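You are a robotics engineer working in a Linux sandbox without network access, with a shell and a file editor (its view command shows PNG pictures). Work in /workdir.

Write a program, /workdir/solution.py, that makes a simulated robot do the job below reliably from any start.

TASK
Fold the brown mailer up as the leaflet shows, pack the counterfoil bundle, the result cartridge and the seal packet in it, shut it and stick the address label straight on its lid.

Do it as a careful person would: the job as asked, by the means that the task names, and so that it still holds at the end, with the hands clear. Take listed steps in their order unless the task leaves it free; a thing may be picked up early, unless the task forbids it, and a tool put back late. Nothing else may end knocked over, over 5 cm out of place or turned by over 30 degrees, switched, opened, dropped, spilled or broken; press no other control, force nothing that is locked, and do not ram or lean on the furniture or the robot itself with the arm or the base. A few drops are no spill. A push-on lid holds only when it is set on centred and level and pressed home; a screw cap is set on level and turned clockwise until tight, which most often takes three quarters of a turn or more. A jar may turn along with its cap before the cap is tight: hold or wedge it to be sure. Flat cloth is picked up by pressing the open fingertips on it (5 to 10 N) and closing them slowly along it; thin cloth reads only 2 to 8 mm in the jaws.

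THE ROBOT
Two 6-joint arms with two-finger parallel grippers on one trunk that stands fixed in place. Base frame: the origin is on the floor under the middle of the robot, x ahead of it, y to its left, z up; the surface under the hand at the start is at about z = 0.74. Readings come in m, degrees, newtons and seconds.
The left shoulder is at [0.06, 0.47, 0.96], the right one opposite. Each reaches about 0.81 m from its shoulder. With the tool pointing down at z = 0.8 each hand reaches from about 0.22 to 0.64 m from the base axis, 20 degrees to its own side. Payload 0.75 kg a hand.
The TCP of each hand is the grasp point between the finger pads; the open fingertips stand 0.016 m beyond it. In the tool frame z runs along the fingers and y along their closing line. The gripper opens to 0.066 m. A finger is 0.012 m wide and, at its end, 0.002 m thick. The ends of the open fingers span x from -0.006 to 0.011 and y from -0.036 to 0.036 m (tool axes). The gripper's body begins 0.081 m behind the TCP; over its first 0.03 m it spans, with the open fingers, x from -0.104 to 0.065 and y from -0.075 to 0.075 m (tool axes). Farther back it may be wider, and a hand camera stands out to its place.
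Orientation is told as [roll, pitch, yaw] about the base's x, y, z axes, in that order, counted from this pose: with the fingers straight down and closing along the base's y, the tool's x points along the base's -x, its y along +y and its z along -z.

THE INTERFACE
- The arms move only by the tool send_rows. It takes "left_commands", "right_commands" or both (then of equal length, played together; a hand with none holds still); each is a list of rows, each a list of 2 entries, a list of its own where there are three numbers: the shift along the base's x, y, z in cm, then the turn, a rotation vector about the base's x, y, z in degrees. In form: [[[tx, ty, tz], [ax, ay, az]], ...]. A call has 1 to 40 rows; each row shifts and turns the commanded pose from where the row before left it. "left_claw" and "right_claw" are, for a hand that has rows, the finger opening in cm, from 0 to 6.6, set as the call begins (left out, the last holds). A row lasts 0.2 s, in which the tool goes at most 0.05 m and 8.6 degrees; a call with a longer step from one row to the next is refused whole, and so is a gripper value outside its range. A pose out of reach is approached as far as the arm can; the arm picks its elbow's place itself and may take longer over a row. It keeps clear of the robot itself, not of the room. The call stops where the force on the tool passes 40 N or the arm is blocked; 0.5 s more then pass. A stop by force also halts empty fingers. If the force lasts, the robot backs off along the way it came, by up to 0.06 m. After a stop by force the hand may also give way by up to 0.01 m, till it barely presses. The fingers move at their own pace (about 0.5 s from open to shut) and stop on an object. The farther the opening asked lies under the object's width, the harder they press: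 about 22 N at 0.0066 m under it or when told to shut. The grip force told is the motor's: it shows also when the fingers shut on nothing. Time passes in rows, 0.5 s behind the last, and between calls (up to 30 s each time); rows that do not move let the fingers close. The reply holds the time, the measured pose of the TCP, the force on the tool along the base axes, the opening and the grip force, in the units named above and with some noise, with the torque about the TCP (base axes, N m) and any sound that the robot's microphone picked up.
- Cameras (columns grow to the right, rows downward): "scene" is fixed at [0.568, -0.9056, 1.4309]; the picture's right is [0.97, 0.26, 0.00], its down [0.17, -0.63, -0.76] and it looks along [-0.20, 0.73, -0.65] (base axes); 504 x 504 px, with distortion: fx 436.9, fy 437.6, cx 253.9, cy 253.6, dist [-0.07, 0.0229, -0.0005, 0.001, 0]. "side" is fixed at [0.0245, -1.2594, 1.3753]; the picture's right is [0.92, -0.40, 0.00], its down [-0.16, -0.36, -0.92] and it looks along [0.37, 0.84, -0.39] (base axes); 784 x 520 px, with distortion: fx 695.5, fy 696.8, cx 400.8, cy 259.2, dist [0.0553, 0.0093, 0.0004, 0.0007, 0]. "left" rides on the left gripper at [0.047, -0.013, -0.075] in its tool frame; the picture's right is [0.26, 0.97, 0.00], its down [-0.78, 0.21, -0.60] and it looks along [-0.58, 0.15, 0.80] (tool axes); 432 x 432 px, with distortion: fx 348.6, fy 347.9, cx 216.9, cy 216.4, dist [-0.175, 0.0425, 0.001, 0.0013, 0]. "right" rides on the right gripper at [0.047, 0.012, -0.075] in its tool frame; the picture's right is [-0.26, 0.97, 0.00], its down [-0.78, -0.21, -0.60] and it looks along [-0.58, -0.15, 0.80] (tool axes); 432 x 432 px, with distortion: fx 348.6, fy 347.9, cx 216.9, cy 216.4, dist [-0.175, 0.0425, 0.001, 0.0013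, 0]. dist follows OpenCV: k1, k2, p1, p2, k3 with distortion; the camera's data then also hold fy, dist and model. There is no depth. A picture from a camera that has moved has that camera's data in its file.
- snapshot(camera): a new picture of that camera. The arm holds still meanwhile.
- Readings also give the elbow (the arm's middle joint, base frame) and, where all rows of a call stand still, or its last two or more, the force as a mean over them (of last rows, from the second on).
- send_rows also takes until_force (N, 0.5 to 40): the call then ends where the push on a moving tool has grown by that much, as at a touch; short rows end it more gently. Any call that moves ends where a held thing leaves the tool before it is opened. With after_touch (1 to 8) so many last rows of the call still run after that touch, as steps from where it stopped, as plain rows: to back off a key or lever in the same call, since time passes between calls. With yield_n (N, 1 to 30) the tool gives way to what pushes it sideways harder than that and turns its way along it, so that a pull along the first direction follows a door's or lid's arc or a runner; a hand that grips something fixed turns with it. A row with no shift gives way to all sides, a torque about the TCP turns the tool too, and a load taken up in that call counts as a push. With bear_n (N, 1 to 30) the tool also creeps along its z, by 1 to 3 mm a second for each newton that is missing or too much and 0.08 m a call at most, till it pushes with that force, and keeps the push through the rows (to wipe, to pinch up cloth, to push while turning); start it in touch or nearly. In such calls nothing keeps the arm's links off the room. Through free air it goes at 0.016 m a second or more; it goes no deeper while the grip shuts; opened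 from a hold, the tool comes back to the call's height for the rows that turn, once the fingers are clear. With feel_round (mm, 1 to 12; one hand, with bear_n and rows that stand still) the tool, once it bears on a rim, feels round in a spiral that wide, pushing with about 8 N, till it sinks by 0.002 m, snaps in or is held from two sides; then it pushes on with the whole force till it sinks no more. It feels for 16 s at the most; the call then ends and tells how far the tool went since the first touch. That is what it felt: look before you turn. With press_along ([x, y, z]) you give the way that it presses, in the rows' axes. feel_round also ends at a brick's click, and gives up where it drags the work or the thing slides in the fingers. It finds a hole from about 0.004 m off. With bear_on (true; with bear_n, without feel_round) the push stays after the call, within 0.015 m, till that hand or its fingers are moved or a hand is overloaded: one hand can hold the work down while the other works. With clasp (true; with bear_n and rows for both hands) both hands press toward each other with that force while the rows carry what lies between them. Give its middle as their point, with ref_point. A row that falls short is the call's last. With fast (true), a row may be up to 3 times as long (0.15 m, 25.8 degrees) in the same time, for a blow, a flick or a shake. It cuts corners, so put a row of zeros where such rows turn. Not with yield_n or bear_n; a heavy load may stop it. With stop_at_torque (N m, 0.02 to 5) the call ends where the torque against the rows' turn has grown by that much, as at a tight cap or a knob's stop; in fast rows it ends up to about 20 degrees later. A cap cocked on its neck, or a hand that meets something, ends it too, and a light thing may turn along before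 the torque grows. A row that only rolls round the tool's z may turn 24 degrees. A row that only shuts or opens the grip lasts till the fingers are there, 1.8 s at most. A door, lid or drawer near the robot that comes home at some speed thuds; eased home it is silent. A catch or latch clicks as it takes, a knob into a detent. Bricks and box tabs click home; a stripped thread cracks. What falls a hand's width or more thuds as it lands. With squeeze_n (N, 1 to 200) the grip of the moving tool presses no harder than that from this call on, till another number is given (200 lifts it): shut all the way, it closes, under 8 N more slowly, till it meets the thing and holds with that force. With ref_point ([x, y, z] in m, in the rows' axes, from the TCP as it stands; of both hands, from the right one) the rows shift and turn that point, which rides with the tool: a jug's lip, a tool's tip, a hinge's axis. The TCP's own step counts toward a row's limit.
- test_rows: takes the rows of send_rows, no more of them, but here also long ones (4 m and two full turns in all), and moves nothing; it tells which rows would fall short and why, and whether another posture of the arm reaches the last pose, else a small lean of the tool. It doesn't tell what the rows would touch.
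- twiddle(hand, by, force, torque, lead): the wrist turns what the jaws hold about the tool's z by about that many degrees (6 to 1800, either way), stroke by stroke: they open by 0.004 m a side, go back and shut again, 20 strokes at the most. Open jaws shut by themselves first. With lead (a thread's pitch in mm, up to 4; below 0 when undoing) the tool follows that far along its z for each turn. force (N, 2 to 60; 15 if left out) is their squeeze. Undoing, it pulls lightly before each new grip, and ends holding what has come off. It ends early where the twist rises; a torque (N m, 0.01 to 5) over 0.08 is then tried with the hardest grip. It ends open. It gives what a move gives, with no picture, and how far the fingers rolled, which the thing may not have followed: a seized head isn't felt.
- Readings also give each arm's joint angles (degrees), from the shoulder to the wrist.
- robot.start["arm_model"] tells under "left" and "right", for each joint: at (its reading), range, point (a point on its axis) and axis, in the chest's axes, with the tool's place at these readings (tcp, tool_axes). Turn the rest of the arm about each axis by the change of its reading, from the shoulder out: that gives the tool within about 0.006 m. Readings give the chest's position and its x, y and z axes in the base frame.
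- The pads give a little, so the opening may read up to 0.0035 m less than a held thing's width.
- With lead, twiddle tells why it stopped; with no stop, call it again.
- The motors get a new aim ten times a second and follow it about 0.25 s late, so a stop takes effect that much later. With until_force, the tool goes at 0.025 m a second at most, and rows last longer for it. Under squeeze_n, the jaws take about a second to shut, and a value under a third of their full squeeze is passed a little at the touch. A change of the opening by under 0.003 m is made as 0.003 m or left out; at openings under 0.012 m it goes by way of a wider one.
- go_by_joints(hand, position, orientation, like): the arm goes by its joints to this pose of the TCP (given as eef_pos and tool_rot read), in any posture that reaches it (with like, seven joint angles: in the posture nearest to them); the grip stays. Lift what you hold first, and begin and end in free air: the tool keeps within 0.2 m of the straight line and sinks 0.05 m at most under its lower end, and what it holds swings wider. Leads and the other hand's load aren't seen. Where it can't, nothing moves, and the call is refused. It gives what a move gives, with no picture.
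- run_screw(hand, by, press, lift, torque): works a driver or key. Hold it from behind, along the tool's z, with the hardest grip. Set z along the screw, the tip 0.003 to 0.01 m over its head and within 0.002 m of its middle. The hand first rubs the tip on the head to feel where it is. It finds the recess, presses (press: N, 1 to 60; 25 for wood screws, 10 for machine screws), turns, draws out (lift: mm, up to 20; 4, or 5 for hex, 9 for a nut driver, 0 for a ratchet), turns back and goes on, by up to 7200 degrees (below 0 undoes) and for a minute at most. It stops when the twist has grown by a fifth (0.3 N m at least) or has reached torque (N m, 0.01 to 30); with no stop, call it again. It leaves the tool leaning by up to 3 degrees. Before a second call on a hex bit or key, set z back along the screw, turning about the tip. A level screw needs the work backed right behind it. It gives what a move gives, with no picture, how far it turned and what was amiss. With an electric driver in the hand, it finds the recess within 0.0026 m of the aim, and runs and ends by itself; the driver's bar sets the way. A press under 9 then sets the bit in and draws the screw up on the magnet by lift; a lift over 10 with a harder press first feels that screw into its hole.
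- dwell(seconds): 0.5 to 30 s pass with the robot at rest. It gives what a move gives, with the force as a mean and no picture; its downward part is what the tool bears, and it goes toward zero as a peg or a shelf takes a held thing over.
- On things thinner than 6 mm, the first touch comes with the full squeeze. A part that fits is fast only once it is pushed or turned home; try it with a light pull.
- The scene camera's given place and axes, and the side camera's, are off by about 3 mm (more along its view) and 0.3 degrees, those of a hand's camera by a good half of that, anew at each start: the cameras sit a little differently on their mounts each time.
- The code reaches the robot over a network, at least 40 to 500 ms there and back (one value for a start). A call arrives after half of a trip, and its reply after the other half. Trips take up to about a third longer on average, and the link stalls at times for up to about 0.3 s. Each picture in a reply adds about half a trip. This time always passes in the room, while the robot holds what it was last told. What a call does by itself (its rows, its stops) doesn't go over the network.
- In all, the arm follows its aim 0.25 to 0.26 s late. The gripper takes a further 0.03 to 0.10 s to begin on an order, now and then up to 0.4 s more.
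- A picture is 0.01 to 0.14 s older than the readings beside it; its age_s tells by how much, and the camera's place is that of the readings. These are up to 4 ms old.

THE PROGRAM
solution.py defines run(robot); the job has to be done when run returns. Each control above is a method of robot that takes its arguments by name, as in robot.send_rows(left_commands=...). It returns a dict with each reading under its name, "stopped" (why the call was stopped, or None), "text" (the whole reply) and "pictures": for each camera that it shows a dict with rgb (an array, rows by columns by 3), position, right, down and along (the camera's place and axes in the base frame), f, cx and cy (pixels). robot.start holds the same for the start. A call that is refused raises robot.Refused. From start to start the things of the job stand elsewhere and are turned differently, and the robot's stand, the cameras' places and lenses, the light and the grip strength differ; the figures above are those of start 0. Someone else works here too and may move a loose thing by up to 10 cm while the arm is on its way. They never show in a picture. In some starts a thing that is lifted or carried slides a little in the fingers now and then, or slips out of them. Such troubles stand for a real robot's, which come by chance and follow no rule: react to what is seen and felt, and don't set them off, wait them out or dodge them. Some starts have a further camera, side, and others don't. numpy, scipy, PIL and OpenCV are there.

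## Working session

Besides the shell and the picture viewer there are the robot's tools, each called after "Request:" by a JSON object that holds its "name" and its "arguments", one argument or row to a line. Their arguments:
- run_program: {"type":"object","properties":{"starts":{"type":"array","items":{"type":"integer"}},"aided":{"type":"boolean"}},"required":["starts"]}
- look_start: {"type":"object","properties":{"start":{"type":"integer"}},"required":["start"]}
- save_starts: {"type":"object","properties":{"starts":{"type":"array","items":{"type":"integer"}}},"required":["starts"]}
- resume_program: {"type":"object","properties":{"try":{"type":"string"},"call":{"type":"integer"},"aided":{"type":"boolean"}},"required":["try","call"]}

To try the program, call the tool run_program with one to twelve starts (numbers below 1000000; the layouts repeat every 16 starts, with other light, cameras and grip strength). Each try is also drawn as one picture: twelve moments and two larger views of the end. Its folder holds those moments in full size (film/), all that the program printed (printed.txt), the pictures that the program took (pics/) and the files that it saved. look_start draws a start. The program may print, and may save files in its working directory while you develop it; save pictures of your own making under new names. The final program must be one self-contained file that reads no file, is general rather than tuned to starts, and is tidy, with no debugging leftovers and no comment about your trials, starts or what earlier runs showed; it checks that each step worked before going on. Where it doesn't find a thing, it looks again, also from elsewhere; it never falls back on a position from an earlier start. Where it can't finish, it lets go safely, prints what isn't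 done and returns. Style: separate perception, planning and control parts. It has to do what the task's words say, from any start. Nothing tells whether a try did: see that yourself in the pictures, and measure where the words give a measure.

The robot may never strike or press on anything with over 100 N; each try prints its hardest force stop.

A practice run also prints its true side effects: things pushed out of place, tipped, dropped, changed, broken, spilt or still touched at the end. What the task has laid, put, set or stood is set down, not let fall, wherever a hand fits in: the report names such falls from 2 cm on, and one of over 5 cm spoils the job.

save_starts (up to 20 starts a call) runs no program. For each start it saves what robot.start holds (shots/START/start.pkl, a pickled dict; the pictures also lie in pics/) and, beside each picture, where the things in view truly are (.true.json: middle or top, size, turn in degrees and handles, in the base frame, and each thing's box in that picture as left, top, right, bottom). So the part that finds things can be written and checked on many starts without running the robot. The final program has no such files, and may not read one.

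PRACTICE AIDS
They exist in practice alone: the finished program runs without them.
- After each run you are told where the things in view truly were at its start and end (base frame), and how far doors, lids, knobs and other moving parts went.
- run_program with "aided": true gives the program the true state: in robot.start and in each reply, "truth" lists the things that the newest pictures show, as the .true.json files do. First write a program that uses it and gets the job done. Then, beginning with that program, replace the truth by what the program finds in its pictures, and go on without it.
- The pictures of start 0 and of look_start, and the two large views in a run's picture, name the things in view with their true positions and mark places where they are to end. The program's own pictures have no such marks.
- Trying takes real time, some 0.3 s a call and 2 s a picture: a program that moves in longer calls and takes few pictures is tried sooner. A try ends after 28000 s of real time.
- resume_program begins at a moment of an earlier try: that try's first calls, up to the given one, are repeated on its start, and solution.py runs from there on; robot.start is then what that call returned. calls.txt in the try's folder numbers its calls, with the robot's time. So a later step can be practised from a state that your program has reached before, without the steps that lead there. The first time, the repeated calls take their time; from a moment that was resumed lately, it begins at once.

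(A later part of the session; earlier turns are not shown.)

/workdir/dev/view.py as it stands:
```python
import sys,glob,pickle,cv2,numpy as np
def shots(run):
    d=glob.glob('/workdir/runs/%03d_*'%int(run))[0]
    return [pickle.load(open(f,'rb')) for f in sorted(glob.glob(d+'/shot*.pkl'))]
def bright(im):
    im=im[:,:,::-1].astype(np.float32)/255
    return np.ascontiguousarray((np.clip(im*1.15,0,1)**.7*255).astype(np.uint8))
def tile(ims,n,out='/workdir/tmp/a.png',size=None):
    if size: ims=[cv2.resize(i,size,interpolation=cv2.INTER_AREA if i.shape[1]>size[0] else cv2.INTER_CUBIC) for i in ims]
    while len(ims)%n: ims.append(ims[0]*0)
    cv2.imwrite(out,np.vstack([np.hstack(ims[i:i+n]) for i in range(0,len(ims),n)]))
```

```bash
cd /workdir && cat src/6_job.py
```

```text
# --------------------------------------------------------------------------------------------
# The job
# --------------------------------------------------------------------------------------------

WORK_PLACE = Pose.flat(0, 395, 0)
SURVEY_LOOKS = (((0, 12, 0), 330, 20, 400), ((10, 10, 0), 90, 30, 400))
CALIBRATION_LOOKS = (((0, 0, 0), 120, 60, 270), ((40, 8, 0), 80, 0, 280),
                     ((15, 28, 0), 110, 0, 250), ((-10, 0, 90), 90, -20, 250),
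                     ((10, -15, 180), 120, 60, 260))


class Worker:
    """Moves and looks, in the mailer's frame."""

    def __init__(self, robot):
        self.rig = Rig(robot)
        self.place, self.angles, self.locked = WORK_PLACE, dict.fromkeys(PANELS, 0), set()

    def move(self, paths, opening=None, **options):
        self.rig.move({hand: [aim.within(self.place) for aim in np.ravel(path)]
                       for hand, path in paths.items()}, opening, **options)

    def go(self, hand, path, opening=None, **options):
        self.move({hand: path}, opening, **options)

    def both(self, path_of, opening=None, **options):
        self.move({hand: path_of(hand) for hand in SIDE}, opening, **options)

    def aim(self, hand):
        return self.rig.arms[hand].aim.within(self.place.inverse())

    def tips(self, hand):
        return self.place.inner(self.rig.arms[hand].tips.p)

    def lag(self, hand):
        """How far the fingertips are from their aim."""
        return self.tips(hand) - self.aim(hand).p

    def finger(self, hand, side):
        """Where one fingertip is, the one toward side."""
        across = self.aim(hand).R[:, 1]
        return self.tips(hand) + across * np.sign(across @ side) * self.rig.arms[hand].opening / 2

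    def above(self, hand, height=125):
        aim = self.aim(hand)
        return aim.shifted(max(0, height - aim.p[2]) * Z)

    def rise(self):
        self.both(lambda hand: [self.aim(hand).shifted(2 * Z), self.above(hand)])

    def way_off(self, hand, shift=110 * Z):
        return [self.aim(hand).shifted(part) for part in (2 * Z, 12 * Z, shift)]

    def creep(self, hand, way, distance):
        """Pushes harder bit by bit, till the fingertips have gone so far."""
        way, start = unit(way), self.tips(hand)
        for _ in range(10):
            if (self.tips(hand) - start) @ way > distance - .3:
                return
            aim = self.aim(hand)
            self.go(hand, aim.shifted(ZERO, aim.push + 1.8 * way))

    def look_round(self, looks):
        views = []
        for angles, x, y, distance in looks:
            self.both(lambda hand: looking_at(hand, vec(SIDE[hand] * x, y, 0),
                                              hand_axes(hand, *angles), distance),
                      FULL_OPENING, rest=1)
            views += [self.rig.view(hand) for hand in SIDE]
        return views

    def lookout(self, hand, spin=90):
        if self.angles['back wall'] < 30:
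            return looking_at(hand, vec(125 * SIDE[hand], 40, 0), hand_axes(hand, 8, 0, spin), 290)
        return looking_at(hand, vec(75 * SIDE[hand], 10, 60), hand_axes(hand, 28, 0, spin), 300)

    def locate(self, hands=tuple(SIDE), unsure=()):
        """Sees where the mailer is and how it is folded, with hands that are clear of it."""
        doubts = {name: 3 for name in PANELS if abs(self.angles[name]) > 2 and name not in self.locked}
        doubts.update(dict.fromkeys(unsure, 25))
        views = []
        for spin, shift in ((90, ZERO), (50, 70 * Z), (130, 70 * Z)):
            self.move({hand: self.lookout(hand, spin).shifted(shift) for hand in hands}, FULL_OPENING, rest=1)
            views += [self.rig.view(hand) for hand in hands]
            fit = MailerFit(views, self.place, self.angles, doubts)
            if fit.near().agreement > .62 or fit.far().agreement > .62:
                self.place, self.angles = fit.place, fit.angles
                return fit
        raise Failure('the mailer is lost from sight')


class Folder(Worker):
    """Folds the flat blank into an open box."""

    def slide_to(self, goal):
        """Slides the blank over the bench under the fingertips of both hands."""
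        for _ in range(6):
            self.rise()
            self.locate()
            start, twist = self.place, np.clip(wrapped(goal.yaw - self.place.yaw), -50, 50)
            if norm(goal.p - start.p) < 7 and abs(twist) < 2.5:
                return

            def press(hand, part, height, force=0):
                frame = Pose(start.p + part * (goal.p - start.p), turn((part - .5) * twist * Z))
                return Aim((95 * SIDE[hand], 10, height), hand_axes(hand, 15), -force * Z).within(frame)

            def pull(hand, part):
                aim, way = press(hand, part, 4), press(hand, 1, 4).p - press(hand, 0, 4).p
                return aim.shifted(5 * way / max(norm(way), 10), -5 * Z)

            self.rig.move({hand: [press(hand, 0, 125), press(hand, 0, 14)] for hand in SIDE}, 12)
            self.rig.move({hand: press(hand, 0, 4, 5) for hand in SIDE}, step=4)
            self.rig.move({hand: [pull(hand, part) for part in (.25, .5, .75, 1)] for hand in SIDE},
                          step=8, twist=4)
        raise Failure('the blank does not slide to the work place')

    def hold_base(self, hand, x, y, opening=50, tilt=15):
        """Pins the base to the bench with one hand, the other standing by."""
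        self.rise()
        self.locate()
        spot = Aim((x * SIDE[hand], y, 5), hand_axes(hand, tilt, 0, 90))
        self.go(hand, [spot.shifted(115 * Z), spot.shifted(7 * Z)], opening)
        self.go(hand, spot.shifted(ZERO, -13 * Z), step=3)

    def lift_edge(self, hand, hinge, out, axes, length, tries):
        """Raises the free edge of a flat flap by pushing on it, so that a gap stays under it."""
        def at(x, z, push=ZERO):
            return finger_at(hinge + x * out + z * Z, axes, out, FULL_OPENING, push)

        self.go(hand, at(length + 8, 100), FULL_OPENING)
        for force, angle in tries:
            holder = self.aim(OTHER[hand])
            braced = holder.shifted(ZERO, holder.push + (force - 12) * (out - .5 * Z))
            self.go(hand, at(length + 8, 12))
            self.go(hand, at(length + 5, -2, -3 * Z), step=4)
            floor = self.lag(hand)[2] - 2
            self.move({hand: at(length - 2, floor, -force * out - 3 * Z), OTHER[hand]: braced},
                      step=3)
            floor, slack = floor + self.lag(hand)[2], self.lag(hand) @ out - 2
            path = []
            for a in (0, 1.5, 3, *np.linspace(5, angle, 12)):
                c, n = cos_sin(a)
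                push = -force * (c * out + n * Z) + min(a / 10, 1.5) * (c * Z - n * out)
                path.append(at(length * c + slack, floor + length * n, push))
            self.go(hand, path, step=5)
            self.move({hand: at(length + 10, floor + length * cos_sin(angle)[1] + 8),
                       OTHER[hand]: holder})

    def raise_front(self):
        """Bends the front wall far over and keeps it so, till its crease has set upright."""
        hinge = vec(-45, -51.5, 0)

        def at(x, z, push=ZERO, part=0):
            axes = hand_axes('left', 12 * part, -17 - 20 * part, 90)
            return finger_at(hinge - x * Y + z * Z, axes, -Y, 36, push)

        def under(a, force):
            c, n = cos_sin(a)
            x, z = 65 * cos_sin(a) + 1.5 * cos_sin(a - 90) - 8 * cos_sin(max(a, 65))
            return at(x, max(0, z + 1.5), 3 * (c * Y - n * Z) + force * (c * Z + n * Y),
                      np.interp(a, (40, 130), (0, 1)))

        def wall():
            _, y, z = self.finger('left', -Y) - hinge
            return angle_of(-y, z - 1.5) + 1.5

        self.hold_base('right', 0, 58, 60)
        self.lift_edge('left', hinge, -Y, hand_axes('left', 0, -16, 90), 65, ((22, 28), (23, 34)))
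        self.go('left', [at(76, 20), at(74, 1)], 36)
        self.go('left', [under(a, a / 11) for a in (7, 14, 21, 28, *range(35, 136, 10))], step=6)
        for force in (15, 16, 17, 18, 19, 20, 21):
            if wall() < 146:
                self.go('left', under(wall(), force), rest=2)
        self.rig.wait(30)
        self.go('left', [under(a, max(0, a - 90) / 4) for a in range(135, 60, -10)], step=10)
        self.rise()
        self.angles['front wall'] = 88
        self.locate(unsure=['front wall'])
        return self.angles['front wall'] > 85

    def fold_front_ear(self, hand):
        """Sweeps an ear of the upright front wall round and squeezes it onto the wall."""
        s = SIDE[hand]

        def near(x, y, opening):
            return finger_at(vec(s * (85 + x), y - 51.5, 16), hand_axes(hand, 10, -10, 90), -Y, opening)

        def far(x, y, opening=FULL_OPENING):
            return finger_at(vec(s * (85 + x), y - 51.5, 28), hand_axes(hand, 16, 0, 90), Y, opening)

        self.go(hand, [near(44, -38, 60).shifted(90 * Z), near(44, -38, 60)], 60)
        self.go(hand, [near(44, 0, 60), near(40, 18, 60)], step=8)
        self.go(hand, [near(30, 32, 20), near(15, 40, 20)], 20, step=8)
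        self.go(hand, [near(64, 30, 20), far(62, 5, 20)], step=15)
        self.go(hand, far(42, 5), FULL_OPENING)
        self.go(hand, [far(35, 16), far(22, 25), far(7, 30), far(-5, 34)], step=8)
        self.go(hand, far(-16, 29, 36), 36, step=8)
        self.go(hand, far(-24, 19, 23), 23, step=8)
        self.go(hand, far(-28, 7, 9), 0, rest=3)
        caught = self.rig.arms[hand].opening > 4
        self.go(hand, far(-28, 46), FULL_OPENING)
        self.go(hand, [far(-28, y, 30).shifted(27 * Z) for y in (22, 36, 36, 18)], 30, step=8)
        self.go(hand, self.above(hand), step=15)
        self.angles[f'{hand} front ear'] = 90
        self.locate([hand])
        return caught

    def bend_ear(self, hand, hinge):
        """Gets a finger under a lifted ear and bends it right over, so that it stays upright."""
        out, axes = SIDE[hand] * X, hand_axes(hand, 25)

        def at(x, z, push=ZERO):
            return finger_at(hinge + x * out + z * Z, axes, out, FULL_OPENING, push)

        def under(a, force=0):
            depth = np.interp(a, (10, 90), (7, 12))
            x, z = 48 * cos_sin(a) + 1.5 * cos_sin(a - 90) - depth * cos_sin(max(a, 65))
            return at(x, max(0, z + 1.5), -force * max(cos_sin(a)[0], 0) * out)

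        self.go(hand, [at(58, 12), at(56, -1, -Z)]
                + [under(a, 3) for a in (7, 18, 28, 40, 55, 70, 85)], step=6)
        self.go(hand, [under(a) for a in np.linspace(97, 176, 8)], step=12)
        self.go(hand, [under(a) for a in np.linspace(161, 65, 6)], step=20)
        self.go(hand, self.way_off(hand, 10 * out + 50 * Z))

    def fold_back_ear(self, hand):
        hinge, ear = vec(85 * SIDE[hand], 74, 0), f'{hand} back ear'
        self.lift_edge(hand, hinge, SIDE[hand] * X, hand_axes(hand, 16), 48, [(12, 33)])
        self.bend_ear(hand, hinge)
        self.angles[ear] = 89
        self.locate([hand], [ear])
        upright = self.angles[ear] > 25
        self.angles[ear] = 89 * upright
        return upright

    def loosen_side(self, hand):
        """Bends a side's walls up a little, so that a finger fits under them later."""
        out, axes = SIDE[hand] * X, hand_axes(hand, 25)

        def at(x, z, push=ZERO):
            return finger_at(x * out + (0, 10, max(z, -1)), axes, out, FULL_OPENING, push)

        def under(a, push=ZERO):
            return at(*side_wall_point(a, .8 * a) - 9 * cos_sin(max(65, 1.8 * a)), push)

        self.lift_edge(hand, 138.5 * out + 10 * Y, out, hand_axes(hand, 16), 85, [(12, 38)])
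        self.go(hand, [at(233, 12), at(230, -1)]
                + [under(a, -2 * out) for a in (2, *np.linspace(5, 55, 8))], step=8)
        self.go(hand, [under(45), under(35), at(235, 70), at(235, 130)])
        self.angles.update(zip(side_panels(hand), (20, 7, 5)))
        self.locate([hand], side_panels(hand)[:1])
        return self.angles[f'{hand} outer wall'] > 10

    def raise_back(self):
        """Turns the back wall up by its pinched ears. The left hand ends holding it upright."""
        def low(hand, wall, lean, force=0):
            return Aim(ear_point(hand, wall, 40, 12), hand_axes(hand, 0, lean, 180), -force * Z)

        def high(wall, lean, force=0):
            return Aim(ear_point('left', wall, 30, 44), hand_axes('left', 0, lean, 180), -force * Z)

        self.rise()
        self.locate()
        self.both(lambda hand: Aim((140 * SIDE[hand], 20, 140), hand_axes(hand, 0, 0, 180)))
        self.both(lambda hand: [low(hand, 0, 10).shifted(70 * Z), low(hand, 0, 10)], 26)
        self.rig.grip(SIDE, 0)
        self.both(lambda hand: [low(hand, wall, 10 - .97 * wall, 2 + wall / 7)
                                for wall in range(5, 46, 5)], step=3, twist=3)
        self.move({'left': low('left', 45, -33), 'right': low('right', 45, -33, 13)})
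        self.rig.grip(['left'], 16)
        self.go('left', high(45, 10), step=10)
        self.rig.grip(['left'], 0)
        for wall, lean in ((53, -24), (61, -13), (70, -4)):
            self.move({'left': high(wall, 55 - wall, wall / 3 - 12), 'right': low('right', wall, lean, 13)},
                      step=3, twist=3)
        self.move({'left': high(70, -15, 16), 'right': low('right', 70, -4)})
        self.rig.grip(['right'], 16)
        self.go('right', self.way_off('right', vec(0, -5, 70)) + [Aim((170, -20, 130), hand_axes('right', 10, -3, 170))])
        self.go('left', [high(79, -21, 16), high(88, -26, 16)], step=3, twist=3)
        self.angles['back wall'] = 82
        self.locate(['right'], ['back wall'])
        self.creep('left', vec(0, -.35, -1), .8 * (87 - self.angles['back wall']))
        self.angles['back wall'] = 87
        self.locate(['right'])

    def turned_to_reach(self, hand, aim_for):
        """The aim with the camera as far round toward the lid as the wrist allows."""
        for spin in range(180, 130, -2):
            q = self.rig.arms[hand].posture(aim_for(spin).within(self.place))
            if q is not None and -167 < q[5] < 100:
                break
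        return aim_for(spin)

    def roll_side(self, hand):
        """Pushes an outer wall up, rolls the inner wall over the ears and seats its tab."""
        s, y = SIDE[hand], -10

        def inner_finger(x, z, tilt, opening):
            return self.turned_to_reach(hand, lambda spin: finger_at(
                vec(s * x, y, z), hand_axes(hand, tilt, -3, spin), -s * X, opening))

        def poke(wall):
            knee = max(15, .3 * wall)
            x, z = side_wall_point(wall, knee) - 13 * cos_sin(max(84, wall + knee))
            return inner_finger(x + 2.5, z, 30, 16)

        self.go(hand, [inner_finger(235, 130, 30, 16), inner_finger(235, 50, 30, 16), poke(20)], 16)
        self.go(hand, [poke(wall) for wall in (30, 40, 50, 60, 70, 80, 88)], step=12)
        self.go(hand, inner_finger(*side_wall_point(89, 34, 34) + (2.5, 0), 30, 16), step=8)
        for knee, along, tilt, slack in ((55, 38, 30, 4), (70, 41, 30, 3), (90, 44, 30, 2), (105, 46, 26, 1),
                                         (120, 47, 21, 0), (135, 47, 16, 0), (147, 46, 11, 0), (158, 45, 7, 0)):
            x, z = side_wall_point(90, knee, along)
            opening = min(FULL_OPENING, (89.5 + slack - x) / cos_sin(tilt)[0])
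            self.go(hand, inner_finger(x, z, tilt, opening), opening, step=6)

    def seat_tab(self, hand):
        """Squeezes a rolled side slowly, bearing down till its tab finds the slot, and presses that home."""
        def astride(x, z, force=0):
            return Aim((SIDE[hand] * x, -10, z), hand_axes(hand, 0, -3, 180), -force * Z)

        def follow():
            self.place *= Pose((self.tips(hand)[0] - 85 * SIDE[hand]) * X)

        self.rig.clicked = False
        self.go(hand, astride(76, 22), 29, step=5)
        self.go(hand, astride(73, 10), 35, step=5)
        self.go(hand, astride(80, 10), 0, rest=2)
        follow()
        self.go(hand, astride(85, 15), 14)
        for squeeze in (3, 5, 7, 9, 11, 14, 18, 5):
            if not self.rig.clicked:
                self.go(hand, astride(85, 13, min(2 * squeeze, 9 + squeeze / 3)), 0, rest=3, squeeze_n=squeeze)
        follow()
        self.go(hand, astride(85, 7), 16, squeeze_n=200)
        self.go(hand, [astride(85, 60), astride(85, 84).shifted(-8 * Y)], 20)
        self.go(hand, astride(83.5, 84).shifted(-8 * Y), 0)
        self.go(hand, [astride(83.5, z).shifted(-8 * Y, -force * Z) for z, force in ((74, 0), (69, 3), (68, 11))],
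                step=2.5, rest=3)
        self.go(hand, self.way_off(hand, vec(0, -10, 40)))
        self.angles.update(zip(side_panels(hand), (90, 94, 85.5)))
        self.locked.update(side_panels(hand), [f'{hand} front ear', f'{hand} back ear'])
        return self.rig.clicked

    def aside(self, hand):
        return Aim((170 * SIDE[hand], -30, 130), hand_axes(hand, 10, -3, 170))

    def hold_wall(self, hand, y, z=48):
        """Grips a finished side wall from above and bears down on it."""
        spot = Aim((84.5 * SIDE[hand], y, z), hand_axes(hand, 0, -27, 180))
        self.go(hand, [self.above(hand), spot.shifted(vec(0, -15, 45)), spot], 28)
        self.rig.grip([hand], 0)
        self.go(hand, spot.shifted(ZERO, -10 * Z))

    def let_go(self, hand):
        self.go(hand, self.aim(hand).shifted(ZERO))
        self.rig.grip([hand], 26)
        self.go(hand, [self.aim(hand).shifted(vec(0, -10, 60)), self.aside(hand)])

    def beside_lid(self, hand, x, y, z, tilt, opening):
        """The aim with the near finger so far out from a wing's hinge and before the lid's middle."""
        upright = panel_poses(self.angles)['lid'] * panel_poses({'back wall': 90})['lid'].inverse()
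        return finger_at(vec(SIDE[hand] * (77 + x), 51.5 - y, z), hand_axes(hand, tilt, 0, 90), -Y,
                         opening).within(upright)

    def hold_lid(self, hand):
        """Grips the upright lid from the side, over its flat wing."""
        self.go(hand, [self.beside_lid(hand, x, 15, 120, 80, 30) for x in (100, 70, -16)], 30)
        self.rig.grip([hand], 0)
        self.go(hand, self.aim(hand).shifted(ZERO, -8 * Z))

    def bend_tuck(self, hand, most):
        """Bends the tuck flap over the held lid, far enough to stay part way."""
        def behind(angle, gap=0, force=0):
            flap = panel_poses({**self.angles, 'tuck flap': angle})['tuck flap']
            return finger_at(flap.outer((-30 * SIDE[hand], 263, -1.5 - gap)), hand_axes(hand, 25, 0, 90), Y,
                             FULL_OPENING, force * flap.R[:, 2])

        start = behind(self.angles['tuck flap'], 12)
        self.go(hand, [self.above(hand, 250), start.shifted(40 * Z), start])
        self.go(hand, [behind(a, 0, 4) for a in np.linspace(self.angles['tuck flap'], most, 9)], step=7)
        self.go(hand, [behind(a, 3) for a in np.linspace(most - 12, 45, 4)]
                + [start.shifted(vec(0, -30, 25)), self.lookout(hand).shifted(110 * Z)], step=15)

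    def fold_wing(self, hand):
        """Sweeps a wing round and squeezes it onto the lid."""
        def at(x, y, opening=46):
            return self.beside_lid(hand, x, y, 120, 70, opening)

        self.go(hand, [at(100, -22), at(75, -22), at(46, -22)], 46)
        self.go(hand, [at(*r * cos_sin(a) + 2.5 * cos_sin(a - 90))
                       for a, r in ((0, 47), (20, 47), (40, 45), (60, 42), (80, 39), (100, 38), (120, 39), (135, 40))], step=6)
        self.go(hand, at(-33, 18, 22), 22)
        self.go(hand, at(-38, 7, 9), 0, rest=2)
        self.go(hand, self.aim(hand).shifted(ZERO, -6 * Z))

    def free_wings(self):
        def at(hand, x, y, opening):
            return self.beside_lid(hand, x, y, 120, 70, opening)

        self.both(lambda hand: at(hand, -38, 7, 9))
        self.both(lambda hand: at(hand, -30, 26, 34), 34)
        self.both(lambda hand: [at(hand, x, y, 50) for x, y in ((-14, 38), (20, 40), (90, 40))], 50, step=10)

    def fold_lid_flaps(self):
        self.hold_lid('left')
        self.locate(['right'], ['lid'])
        self.bend_tuck('right', 106)
        self.angles['tuck flap'] = 55
        self.locate(['right'], ['tuck flap', 'lid'])
        self.fold_wing('right')
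        self.go('left', self.aim('left').shifted(ZERO))
        self.rig.grip(['left'], 30)
        self.go('left', self.beside_lid('left', 80, 15, 120, 80, 30))
        self.angles['right lid wing'] = 172
        self.locate(['left'], ['lid'])
        self.fold_wing('left')
        self.rig.wait(1)
        self.free_wings()
        self.angles.update({'left lid wing': 92, 'right lid wing': 92})
        self.locate(unsure=['lid', 'left lid wing', 'right lid wing'])

    def bear_on_wall(self, hand):
        """Holds the box down by the top of a side wall, clear of the lid."""
        s = SIDE[hand]
        spot = Aim((81.5 * s, -2, 72), hand_axes(hand, 62, 0, 90))
        self.go(hand, [spot.shifted(vec(60 * s, 0, 25)), spot.shifted(vec(3 * s, 0, 8))], 56)
        self.go(hand, spot.shifted(ZERO, vec(-1.5 * s, 0, -10)), step=3)

    def tuck_in(self):
        """Brings the lid down by the fold of its tuck flap, which is bent to pass the front wall."""
        def over_fold(lid, bend, lean):
            poses = panel_poses({'back wall': 90, 'lid': lid, 'tuck flap': bend})
            axes = hand_axes('right', 22, lean, 90)
            near, across = poses['tuck flap'].outer((5, 252, -1.5)), turn(-lean * X) @ Y
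            opening = -(poses['lid'].inner(near)[2] + 1.5) / (across @ poses['lid'].R[:, 2])
            return finger_at(near, axes, -Y, opening, -4 * Z), opening

        self.bear_on_wall('left')
        self.locate(['right'], ['lid'])
        lid = self.angles['back wall'] + self.angles['lid'] - 90
        start = over_fold(lid, 110, 3)[0].shifted(6 * Y)
        self.go('right', [self.above('right', 235), start.shifted(vec(100, 0, 80)), start.shifted(70 * Z)], 52)
        self.go('right', start, step=8)
        for pose in ((lid + 3, 112, 1), (22, 112, -8), (38, 115, -16), (50, 118, -22), (58, 117, -25), (68, 106, -28)):
            self.go('right', *over_fold(*pose), step=4)
        self.rig.grip(['right'], 58)
        self.go('right', self.aim('right').shifted(vec(0, -25, 60)), step=10)
        self.angles.update({'lid': 68, 'tuck flap': 100})
        self.locate(['right'], ['lid', 'tuck flap'])

    def press_lid(self):
        def on_lid(lid, gap=0, force=0):
            pose = panel_poses({'back wall': 90, 'lid': lid})['lid']
            return Aim(pose.outer((0, 196, -1.5 - gap)), hand_axes('right', 0, -10, 180), -force * Z)

        lid = self.angles['back wall'] + self.angles['lid'] - 90
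        self.go('left', self.way_off('left', vec(-80, 0, 40)))
        self.go('right', [on_lid(lid, 12).shifted(vec(100, 0, 40)), on_lid(lid, 12)], 50)
        self.go('right', [on_lid(lid), on_lid(lid + 3, 0, 6), on_lid(90, 0, 12)], step=4, rest=2)
        self.go('right', self.way_off('right', 70 * Z))
        self.angles.update({'lid': 90, 'tuck flap': 90})
        self.locate(unsure=['lid'])
```

```bash
cd /workdir && cat dev/harness.py dev/x4.py dev/x7.py; cat build res lg ed
```

```text
# ---------------- practice harness (never part of the final program)
import pickle, glob, inspect, traceback, io
def log(*a):
    with open('log.txt', 'a') as f: print(*a, file=f)
def ints(v): return ','.join('%d' % round(x) for x in v)
def short(n): return ''.join(w[0] for w in n.split())
def true_pose(t): return Pose.flat(-1000*t['centre'][1], 1000*t['centre'][0], t['yaw']+90)
class Tape:
    def __init__(s, robot):
        s.robot = robot; s.Refused = robot.Refused; s.f = open('tape.pkl', 'wb'); s.n = -1; s.truth = {}; s.seen = {}; s.job = None; s.shift = Pose(ZERO)
        s.start = s.keep(dict(robot.start))
    def keep(s, r):
        s.n += 1; pickle.dump((s.n, r), s.f); s.f.flush()
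        s.fresh = {t['name'].replace('brown mailer ', ''): t for t in r.get('truth', [])}; s.truth.update(s.fresh); return r
    def true_place(s): return s.shift * true_pose(s.truth['brown mailer'])
    def state(s, tag, hands):
        j = s.job; o = '%d %s' % (s.n, tag); B = s.true_place() if 'brown mailer' in s.truth else j.place
        for h in hands:
            a = j.rig.arms[h]
            o += ' |%s %s e%s F%s w%.0f' % (h[0].upper(), ints(B.inner(a.tips.p)), ints((a.tips.p - a.aim.p) @ B.R), ints(a.force @ B.R), a.opening)
        now = {short(n): round(t['now']) for n, t in sorted(s.fresh.items()) if 'now' in t}
        if 'brown mailer' in s.truth:
            T = true_pose(s.truth['brown mailer'])
            for n, t in s.fresh.items():
                k = n.split()[1][0] + 'w' if n.endswith(' ear') else 'LID' if n.endswith('wing') else 0
                if k and k not in now: u = (ROBOT.R @ t['axis']) @ T.R; now[k] = round(angle_of(u[1] * (-1 if k == 'fw' else 1), u[2]) + 3) % 180 - 3
            now.update(box=ints((*B.p[:2], B.yaw)), tilt=s.truth['brown mailer']['tilt'])
            for n in ('counterfoil bundle', 'result cartridge', 'seal packet', 'address label'):
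                if n in s.fresh:
                    t = s.fresh[n]; P = true_pose(t); Q = T.inverse() * P; P = Q if norm(Q.p) < 90 else P; now[short(n)] = ints((*P.p[:2], 1000*t['centre'][2]-740, P.yaw, t['tilt']))
        ch = {k: v for k, v in now.items() if (k not in s.seen or abs(vec(*v.split(',')) - vec(*s.seen[k].split(','))).max() > 1 if isinstance(v, str) else abs(s.seen.get(k, 0) - v) > 1)}
        s.seen.update(ch)
        if tag.startswith('seat'):
            a, b = (s.truth[n]['now'] for n in side_panels(hands[0])[1:]); ch.update(top=a, d=round(7 * cos_sin(a)[1] + 66 * cos_sin(a + b)[1], 1), w=round(j.rig.arms[hands[0]].opening, 1))
        log(o, '|', ' '.join('%s=%s' % kv for kv in ch.items()))
    def __getattr__(s, name):
        def call(**k):
            r = s.keep(getattr(s.robot, name)(**k))
            if name in ('send_rows', 'dwell') and s.job:
                f = inspect.currentframe().f_back
                while f.f_code.co_name in ('move', 'go', 'both', 'grip', 'wait', 'send', '<lambda>'): f = f.f_back
                for a in s.job.rig.arms.values(): a.read(r)
                s.state(f.f_code.co_name[:11], [h for h in SIDE if h + '_commands' in k])
                extra = [l[:110] for l in r['text'].split('\n') if not l.startswith(('time', 'left_', 'right_', 'chest', 'left joints', 'right joints', 'stops so'))]
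                if extra: log('   !!', extra)
            return r
        return call
def practice(cls, stages, old=None, at=None):
    def run(robot):
        tape = Tape(robot); G = globals()
        class Out(pickle.Pickler):
            def persistent_id(s, o): return 'tape' if o is tape else o.__name__ if isinstance(o, type) and G.get(o.__name__) is o else None
        class In(pickle.Unpickler):
            def persistent_load(s, n): return tape if n == 'tape' else G.get(n, cls)
        job = cls(tape); todo = list(stages)
        if old and robot.start.get('time', 1) > 0:
            was, tape.n, tape.truth, tape.shift = In(open(glob.glob('/workdir/runs/%s*/at_%s.pkl' % (old, at))[0], 'rb')).load()
            vars(job).update(vars(was)); todo = todo[[f.__name__ for f in todo].index(at):]
        tape.job = job; view, locate = Rig.view, Worker.locate
        def saving(rig, camera):
            v = view(rig, camera); pickle.dump(dict(n=tape.n, camera=camera, q=v.q, pose=(v.pose.p, v.pose.R), warmth=v.bench_tint, place=(*job.place.p[:2], job.place.yaw), shift=tape.shift.p, truth=dict(tape.truth), fresh=set(tape.fresh), angles=dict(job.angles),
                tips={h: (a.tips.p, a.tips.R, a.opening) for h, a in job.rig.arms.items()}), open('view%03d.pkl' % tape.n, 'wb')); return v
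        told = {}
        def locating(s, *a, **k):
            r = locate(s, *a, **k); o = '%d  SEE ag%.2f' % (tape.n, FITS[-1].agreement if FITS else 0)
            if 'brown mailer' in tape.fresh: d = tape.true_place().inverse() * s.place; o += ' err %.1f,%.1f,%.1f' % (*d.p[:2], d.yaw)
            else: o += ' at ' + ints((*s.place.p[:2], s.place.yaw))
            ch = {n: a for n, a in s.angles.items() if abs(a - told.get(n, 0)) > (1.2 if n in ('front wall', 'back wall', 'lid') else 4)}; told.update(ch)
            log(o, ' '.join('%s~%.0f' % (short(n), a) for n, a in ch.items())); return r
        FITS = []; init = MailerFit.__init__
        def noting(s, *a, **k): FITS[:] = [s]; init(s, *a, **k)
        Rig.view, Worker.locate, MailerFit.__init__ = saving, locating, noting
        try:
            for f in todo:
                with open('at_%s.pkl' % f.__name__, 'wb') as file: Out(file).dump((job, tape.n, tape.truth, tape.shift))
                log('== %s at call %d' % (f.__name__, tape.n)); f(job, tape)
        except Exception as e: log('EXC', repr(e), [(t.name, t.lineno) for t in traceback.extract_tb(e.__traceback__)][1:]); job.rig.view('scene')
    return run
def end(job, tape): job.rig.view('scene')
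def begin(job, tape):
    for h in SIDE: job.rig.anchor(h)
    C = job.rig.calibration
    job.place = C.see_blank(job.look_round(SURVEY_LOOKS + CALIBRATION_LOOKS) + [job.rig.view('scene')])
    if tape.truth: tape.shift = Pose(job.place.p - true_pose(tape.truth['brown mailer']).p); log('shift', tape.shift.p.round(1), len(C.sightings[0]))
def ok(b):
    if not b: raise Failure('check')
def front(job,tape): job.slide_to(Pose.flat(0,403,0)); ok(job.raise_front()); job.slide_to(Pose.flat(0,375,0))
def ears(job,tape):
    job.hold_base('right',70,20); ok(job.fold_back_ear('left'))
    job.hold_base('left',70,4,42); ok(job.fold_back_ear('right'))
    for h in ('right','left'): job.hold_base(OTHER[h],30,45); ok(job.fold_front_ear(h)); ok(job.loosen_side(h))
def back(job,tape): job.raise_back()
def rollr(job,tape): job.roll_side('right')
def seatr(job,tape): ok(job.seat_tab('right'))
def rolll(job,tape): job.go('right',job.aside('right')); job.locate(['right']); job.go('right',job.aside('right')); job.hold_wall('right',20); job.let_go('left'); job.locate(['left']); job.roll_side('left')
def seatl(job,tape): ok(job.seat_tab('left')); job.go('left',job.aside('left')); job.let_go('right'); job.locate()
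def flaps(job,tape): job.fold_lid_flaps(); job.rig.view('scene')
def shut(job,tape): job.tuck_in(); job.rig.view('scene')
def press(job,tape): job.press_lid()
JOB,STAGES=Folder,[begin,front,ears,back,rollr,seatr,rolll,seatl,flaps,shut,press,end]; run=practice(JOB,STAGES)
def lab(job,tape): return tape.shift*true_pose(tape.truth['address label'])*Pose(75*Z)
def lt(tape): log('   L', {k:v for k,v in tape.truth['address label'].items() if k!='name'} if 'address label' in tape.fresh else None)
def end(job,tape):
    rig=job.rig; P=lab(job,tape); job.P=P
    rig.move({'right':looking_at('right',ZERO,hand_axes('right',0,15,10),230).within(P),'left':looking_at('left',68*Z,hand_axes('left',15,20,0),220).within(job.place)},rest=1)
    rig.view('right'); rig.view('left')
    rig.move({'right':looking_at('right',ZERO,hand_axes('right',0,-25,20),220).within(P)},rest=1); rig.view('right'); lt(tape)
def pin(y,z,pitch=25): return Aim((0,y,z),hand_axes('right',0,pitch-90,90))
def pick(job,tape):
    rig=job.rig; P=job.P
    rig.move({'right':[pin(-80,50).within(P),pin(-60,12).within(P)],'left':looking_at('left',-30*Y,hand_axes('left',42,-10,100),350).within(P)},26,rest=1)
    rig.view('right'); rig.view('left')
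    rig.move({'right':pin(-25,0).within(P)},step=6,rest=1); rig.view('right'); lt(tape)
    rig.grip(['right'],0,rest=2); rig.view('right'); rig.view('left'); lt(tape)
    for y,z in((-29,6),(-33,16),(-40,32),(-50,55)):
        rig.move({'right':pin(y,z).within(P)},step=3,rest=1); rig.view('left'); lt(tape)
    rig.view('right'); rig.view('scene')
def put(job,tape):
    rig=job.rig
    def at(y,z,p=18): return pin(y,z,p).shifted(22*X)
    job.go('left',looking_at('left',vec(22,0,80),hand_axes('left',40,0,90),260))
    job.go('right',[at(-25,150).shifted(150*X),at(-25,150),at(-25,130)],rest=2); rig.view('left'); lt(tape)
def put2(job,tape):
    rig=job.rig
    def at(y,z,p=18): return pin(y,z,p).shifted(22*X)
    for z in (110,95,84,74):
        job.go('right',at(-25,z),step=4,rest=1); rig.view('left'); lt(tape)
    def pr(y,z,f=0): return Aim((22,y,z),hand_axes('left',25,10,0),-f*Z)
    job.go('left',[pr(25,150).shifted(-100*X),pr(25,110),pr(25,74)],6)
    job.go('left',pr(25,67,7),step=3,rest=2); rig.view('scene'); lt(tape)
    job.go('right',at(-25,77),8,rest=1); rig.view('scene'); lt(tape)
    for y,z in((-32,78),(-42,80),(-60,84)):
        job.go('right',at(y,z),step=3,rest=1); rig.view('left'); lt(tape)
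    job.go('right',at(-70,140).shifted(150*X)); job.go('left',job.way_off('left',60*Z))
    job.go('left',looking_at('left',68*Z,hand_axes('left',15,20,0),220),FULL_OPENING,rest=1); rig.view('left'); rig.view('scene'); lt(tape)
JOB,STAGES=Folder,[end,pick,put,put2]; run=practice(JOB,STAGES)
#!/bin/bash
cd /workdir; if [ -z "$1" ]; then cat src/*.py > solution.py; else cat src/*.py dev/harness.py $(for a in "$@"; do echo dev/$a.py; done) > solution.py; fi; python3 -m py_compile solution.py
#!/bin/bash
# res RUN STAGE [x-file] : build a solution that resumes RUN at STAGE
cd /workdir; ./build ${3:-x4}; echo "run=practice(JOB,STAGES,'$1','$2')" >> solution.py; grep "== $2 at" runs/$1*/log.txt
#!/bin/bash
# lg [run-prefix] [from] [to] [all]
d=$(ls -d /workdir/runs/$1* | tail -1); awk -v a=${2:-0} -v b=${3:-9999} '{if($1+0>0)n=$1; if(n>=a&&n<=b)print}' $d/log.txt | cut -c1-190 | if [ -z "$4" ]; then grep -v '| $'; else cat; fi
#!/usr/bin/env python3
# ed FILE <<< "old\n=====\nnew\n#####\n..."
import sys,glob
p=glob.glob('/workdir/src/%s*'%sys.argv[1])[0] if sys.argv[1][0].isdigit() else '/workdir/'+sys.argv[1]; s=open(p).read()
for part in sys.stdin.read().rstrip('\n').split('\n#####\n'):
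    a,b=(part+'\n').split('\n=====\n'); b=b[:-1] if b.endswith('\n') else b
    if '\n.....\n' in a:
        x,y=a.split('\n.....\n'); assert s.count(x)==1,(s.count(x),x); i=s.index(x); a=s[i:s.index(y,i+len(x))+len(y)]
    assert s.count(a)==1,(s.count(a),a); s=s.replace(a+'\n','') if b=='' else s.replace(a,b)
open(p,'w').write(s)
```

```bash
cd /workdir && cat dev/lib.py dev/cl.py dev/mock.py dev/show.py tmp/t.py; ls; ls dev; ls runs 2>/dev/null | tail -5
```

```text
import glob,pickle,sys,json,time
exec(''.join(open(f).read() for f in sorted(glob.glob('/workdir/src/*.py'))))
exec(open('/workdir/dev/view.py').read())
np.set_printoptions(precision=2,suppress=True,linewidth=200)
def q_of(r,h): return joint_angles(h,ROBOT*Pose(1000*np.array(r[h+'_eef_pos']),Rotation.from_euler('xyz',r[h+'_tool_rot'],degrees=True).as_matrix()@np.diag([-1.,1,-1])))
def old_views(d):
    S=[pickle.load(open(f,'rb')) for f in sorted(glob.glob(d+'/shot*.pkl'))]; V=[]
    for s in S:
        v=View(s['cam'],s,q_of(s['r'],s['cam']) if s['cam'] in SIDE else None); v.tag=s['tag']; v.truth=s['truth']; v.raw=s['rgb']; v.r=s['r']; V.append(v)
    return V
def true_pose(t): return Pose.flat(-1000*t['centre'][1],1000*t['centre'][0],t['yaw']+90)
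def set_tint(v,w):
    if np.ndim(w): v.bench_tint=w
    else: v.bench_tint=np.median(v.tint[v.lit&(abs(v.warmth-w)<.03)],0)
def run_dir(run): return glob.glob('/workdir/runs/%s*'%run)[0]
def tape_of(run):
    f=open(run_dir(run)+'/tape.pkl','rb'); T={}
    while True:
        try: r=pickle.load(f); T.update([r if isinstance(r,tuple) else (len(T),r)])
        except EOFError: return T
def views_of(run,only=None):
    T=tape_of(run); V=[]
    for f in sorted(glob.glob(run_dir(run)+'/view*.pkl')):
        d=pickle.load(open(f,'rb'))
        if only and d['n'] not in only: continue
        p=T[d['n']]['pictures'][d['camera']]; v=View(d['camera'],p,d['q']); v.raw=np.asarray(p['rgb']); v.d=d; v.n=d['n']; v.pose=Pose(*d['pose']); set_tint(v,d['warmth']); V.append(v)
    return V
def true_state(v):
    T=v.d['truth']; P=true_pose(T['brown mailer']); ang={n:t['now'] for n,t in T.items() if 'now' in t}
    for n in sorted(T,key=lambda n:n in v.d['fresh']):
        t=T[n]
        if n.endswith(' ear'):
            k=n.split()[1]+' wall'
            if k in v.d['fresh']: continue
            u=(ROBOT.R@t['axis'])@P.R; u*=np.sign(u[2]+1e-9); a=angle_of(u[1]*(1 if k[0]=='b' else -1),u[2])%180; ang[k]=a if a<175 else a-180
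    return Pose(v.d['shift'])*P,ang
def draw_model(im,v,place,ang,col=(0,255,0)):
    F=panel_poses(ang)
    for n,p in PANELS.items():
        o=np.array(p.outline,float); pts=np.vstack([np.linspace(a,b,8) for a,b in zip(o,np.roll(o,-1,0))])
        cv2.polylines(im,[np.int32(16*v.pixels((place*F[n]).outer(at_height(pts,0))))],True,col,1,cv2.LINE_AA,4)
    return im
def cal_sets():
    out={}
    for n,(S,B,T) in pickle.load(open('/workdir/tmp/cal.pkl','rb')).items():
        V=[]
        for c,p,q,P,w in S:
            v=View(c,p,q); v.pose=Pose(*P); set_tint(v,w); v.raw=np.asarray(p['rgb']); V.append(v)
        for c in ('left','right','scene'):
            W=[v for v in V if v.camera==c]; t=bench_tint(W)
            for v in W: v.bench_tint=t
        out[n]=V,Pose.flat(*B),T
    return out
exec(open('/workdir/dev/lib.py').read())
_s=open('/workdir/dev/coll.py').read(); exec(_s[_s.index('def frustum'):_s.index('def clear')]); exec(_s[_s.index('from scipy.spatial import cKD'):])
def clear(a,w,ang,skip=0,lim=8,ignore=()):
    out=[]; Fr=panel_poses(ang)
    for k,P in cloud(a.p,a.R,w,skip).items():
        if P[:,2].min()<lim: out.append((P[:,2].min(),k,'table'))
        for n,pn in PANELS.items():
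            if n in ignore and k[0]=='f': continue
            Q=Fr[n].inner(P); Q=Q[abs(Q[:,2])<lim+1.5]
            if len(Q):
                d=polydist(Q,pn.outline).min()
                if d<lim: out.append((d,k,''.join(w[0] for w in n.split())))
    return sorted(out)
def show(c): return ' '.join('%s/%s:%.0f'%(k,n,d) for d,k,n in c)
def qs(h,a,place=Pose.flat(0,403,0)):
    q=joint_angles(h,place*a*TIPS.inverse()); return None if q is None else q.round().astype(int)
def A(**k):
    names={''.join(w[0] for w in n.split()):n for n in PANELS}; return {names[a]:v for a,v in k.items()}
import sys,os,pickle,json,glob,runpy,copy
exec(open('/workdir/dev/coll.py').read())
os.makedirs('/workdir/tmp/mock',exist_ok=True); os.chdir('/workdir/tmp/mock'); os.system('rm -f *')
DQ={'left':vec(0.19,-0.84,0.7,0.63,-1.2,1.48),'right':vec(1.16,0.68,-0.63,-3.88,0.93,-0.57)}
class Robot:
    class Refused(Exception): pass
    def __init__(s,n=3):
        s.start=pickle.load(open('/workdir/shots/%d/start.pkl'%n,'rb')); s.T=[t for f in glob.glob('/workdir/shots/%d/pics/*.true.json'%n) for t in json.load(open(f))['things']]
        for t in s.T:
            if t['name']=='brown mailer': pass
            if 'now' in t: t['now']=10
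        s.start['truth']=s.T; s.t=0; s.n=0
        s.p={h:np.array(s.start[h+'_eef_pos']) for h in SIDE}; s.R={h:rpy(s.start[h+'_tool_rot']) for h in SIDE}; s.w={h:.066 for h in SIDE}
    def reply(s):
        r={k:v for k,v in s.start.items() if k!='pictures'}; s.t+=.8; s.n+=1; r.update(text='',stopped=None,time=s.t); r['text']='time'
        for h in SIDE: r.update({h+'_eef_pos':s.p[h],h+'_tool_rot':Rot.from_matrix(s.R[h]@R0).as_euler('xyz',degrees=True),h+'_grip_width':s.w[h]})
        return r
    def send_rows(s,**k):
        for h in SIDE: s.w[h]=k.get(h+'_claw',s.w[h]*100)/100
        d=99
        for i in range(max(len(k.get(h+'_commands',[])) for h in SIDE)):
            for h in SIDE:
                if h+'_commands' not in k: continue
                a,b=k[h+'_commands'][i]
                assert np.linalg.norm(a)<=5 and np.linalg.norm(b)<=8.6,(a,b)
                q0=ik(h,s.p[h],s.R[h]); s.p[h]=s.p[h]+np.array(a)/100; s.R[h]=from_rv(b)@s.R[h]; q=ik(h,s.p[h],s.R[h])
                if abs(q-q0).max()>22: print('fast joint',s.n,h,q0.round(),q.round())
            if i%2==0 and np.linalg.norm(s.p['left']-s.p['right'])<.25:
                T={h:fk(h,ik(h,s.p[h],s.R[h])+DQ[h]) for h in SIDE}; G2=[((p+R@vec(.004,0,.016))*1000,R,s.w[h]*1000) for h,(p,R) in T.items()]; e=apart(*G2)
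                if e<d: d=e; worst=G2
        for h in SIDE:
            if h+'_commands' in k:
                p,R=fk(h,ik(h,s.p[h],s.R[h])+DQ[h]); P=np.vstack(list(cloud((p+R@vec(.004,0,.016))*1000,R,s.w[h]*1000).values())); c=np.hypot(np.maximum(P[:,0]-172,0),np.maximum(P[:,2]-815,0)).min()
                if c<30: print('near platform',s.n,h,round(c))
        if d<10: print('hands near',s.n,round(d),*nearest(*worst))
        s.t+=.2*max(len(k.get(h+'_commands',[])) for h in SIDE)
        return s.reply()
    def go_by_joints(s,hand,position,orientation,**k): s.p[hand]=np.array(position); s.R[hand]=rpy(orientation); return s.reply()
    def dwell(s,seconds): s.t+=seconds; return s.reply()
    def snapshot(s,camera): s.n+=1; return {'pictures':{camera:s.start['pictures'][camera]},'truth':s.T}
r=Robot(int((sys.argv+[3])[1])); G={}; exec(open('/workdir/solution.py').read(),G); G['JOINT_STIFFNESS'][:]=1e12; G['sag_and_friction']=lambda q:(0*q,0*q)
def see(s,v): s.joints=DQ; s.sightings=[[]]; return G['true_pose']([t for t in r.T if t['name']=='brown mailer'][0])
_slide=G['Folder'].slide_to
def slide(s,goal,*a):
    rise=s.rise; n=[0]
    def count():
        rise(); n[0]+=1
        if n[0]==2: s.place=goal
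    s.rise=count; _slide(s,goal,*a); del s.rise
G['Folder'].slide_to=slide
def near(s):
    s.agreement=1
    for n in s.angles:
        if n.endswith('ear') and s.angles[n]: s.angles[n]=89
    return s
G['MailerFit'].near=near; G['ok']=lambda b:0
G['Calibration'].see_blank=see; G['run'](r); print('mock ok',r.n,'calls',round(r.t),'s'); os.system('grep -e EXC -e == log.txt | tr "\\n" " "')
exec(open('/workdir/dev/lib.py').read())
run=sys.argv[1]; lo,hi=(list(map(int,sys.argv[2:4]))+[9999])[:2]
V=views_of(run,range(lo,hi+1)); ims=[]
for v in V:
    im=bright(v.raw); cv2.putText(im,'%d %s'%(v.n,v.camera),(5,20),0,.6,(0,255,0),2); ims.append(im)
n=min(len(ims),4 if len(ims)>6 or len(ims)==4 else 3); s=380 if n>3 else 432
tile(ims,n,size=(s,s))
exec(open('/workdir/dev/lib.py').read())
ims=[]
for n,(V,B,T) in cal_sets().items():
    V=V[:15]; S=Pose(B.p-true_pose(T['brown mailer']).p); o=[]; t0=time.time()
    for th in THINGS:
        P=find_thing(th,V); d=P and (S*true_pose(T[th.name])).inverse()*P; o.append(d and '%.1f,%.1f,%.1f'%(*d.p[:2],wrapped(d.yaw,180)))
    t1=time.time(); P=find_label(V); L=S*true_pose(T['address label']); d=L.inverse()*P; o.append('L %.1f,%.1f,%.1f'%(*d.p[:2],d.yaw)); t2=time.time()
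    Q=fit_label([V[1]],P); d=Q and L.inverse()*Q; o.append(d and 'fit %.1f,%.1f,%.1f'%(*d.p[:2],d.yaw))
    F=bare_bench(V,B); print(n,o,'%.1f %.1f %.1f'%(t1-t0,t2-t1,time.time()-t2))
    v=V[2]; im=np.clip(v.from_above(v.rgb,at_height(MAP,0))*170/np.percentile(v.light,85),0,255); im[F]=im[F]*.6+(0,100,0); ims.append(cv2.resize(np.uint8(im[::-1]),None,fx=1.3,fy=1.3))
ims.append(ims[0]*0)
cv2.imwrite('tmp/a.png',np.vstack([np.hstack(ims[k:k+4]) for k in (0,4)])[...,::-1])
__pycache__
build
dev
ed
lg
mk.sh
pics
res
runs
shots
solution.py
src
start0
tmp
base.py
box.py
cl.py
coll.py
ctl.py
e1.py
e10.py
e11.py
e12.py
e13.py
e14.py
e15.py
e16.py
e17.py
e18.py
e19.py
e2.py
e3.py
e4.py
e5.py
e6.py
e7.py
e8.py
e9.py
flatfit.py
harness.py
kin.py
lib.py
mock.py
old_6_job_b6.txt
show.py
steps.py
view.py
x1.py
x2.py
x3.py
x4.py
x5.py
x6.py
x7.py
059_start3
060_start3
061_start3
062_start3
063_start3
```

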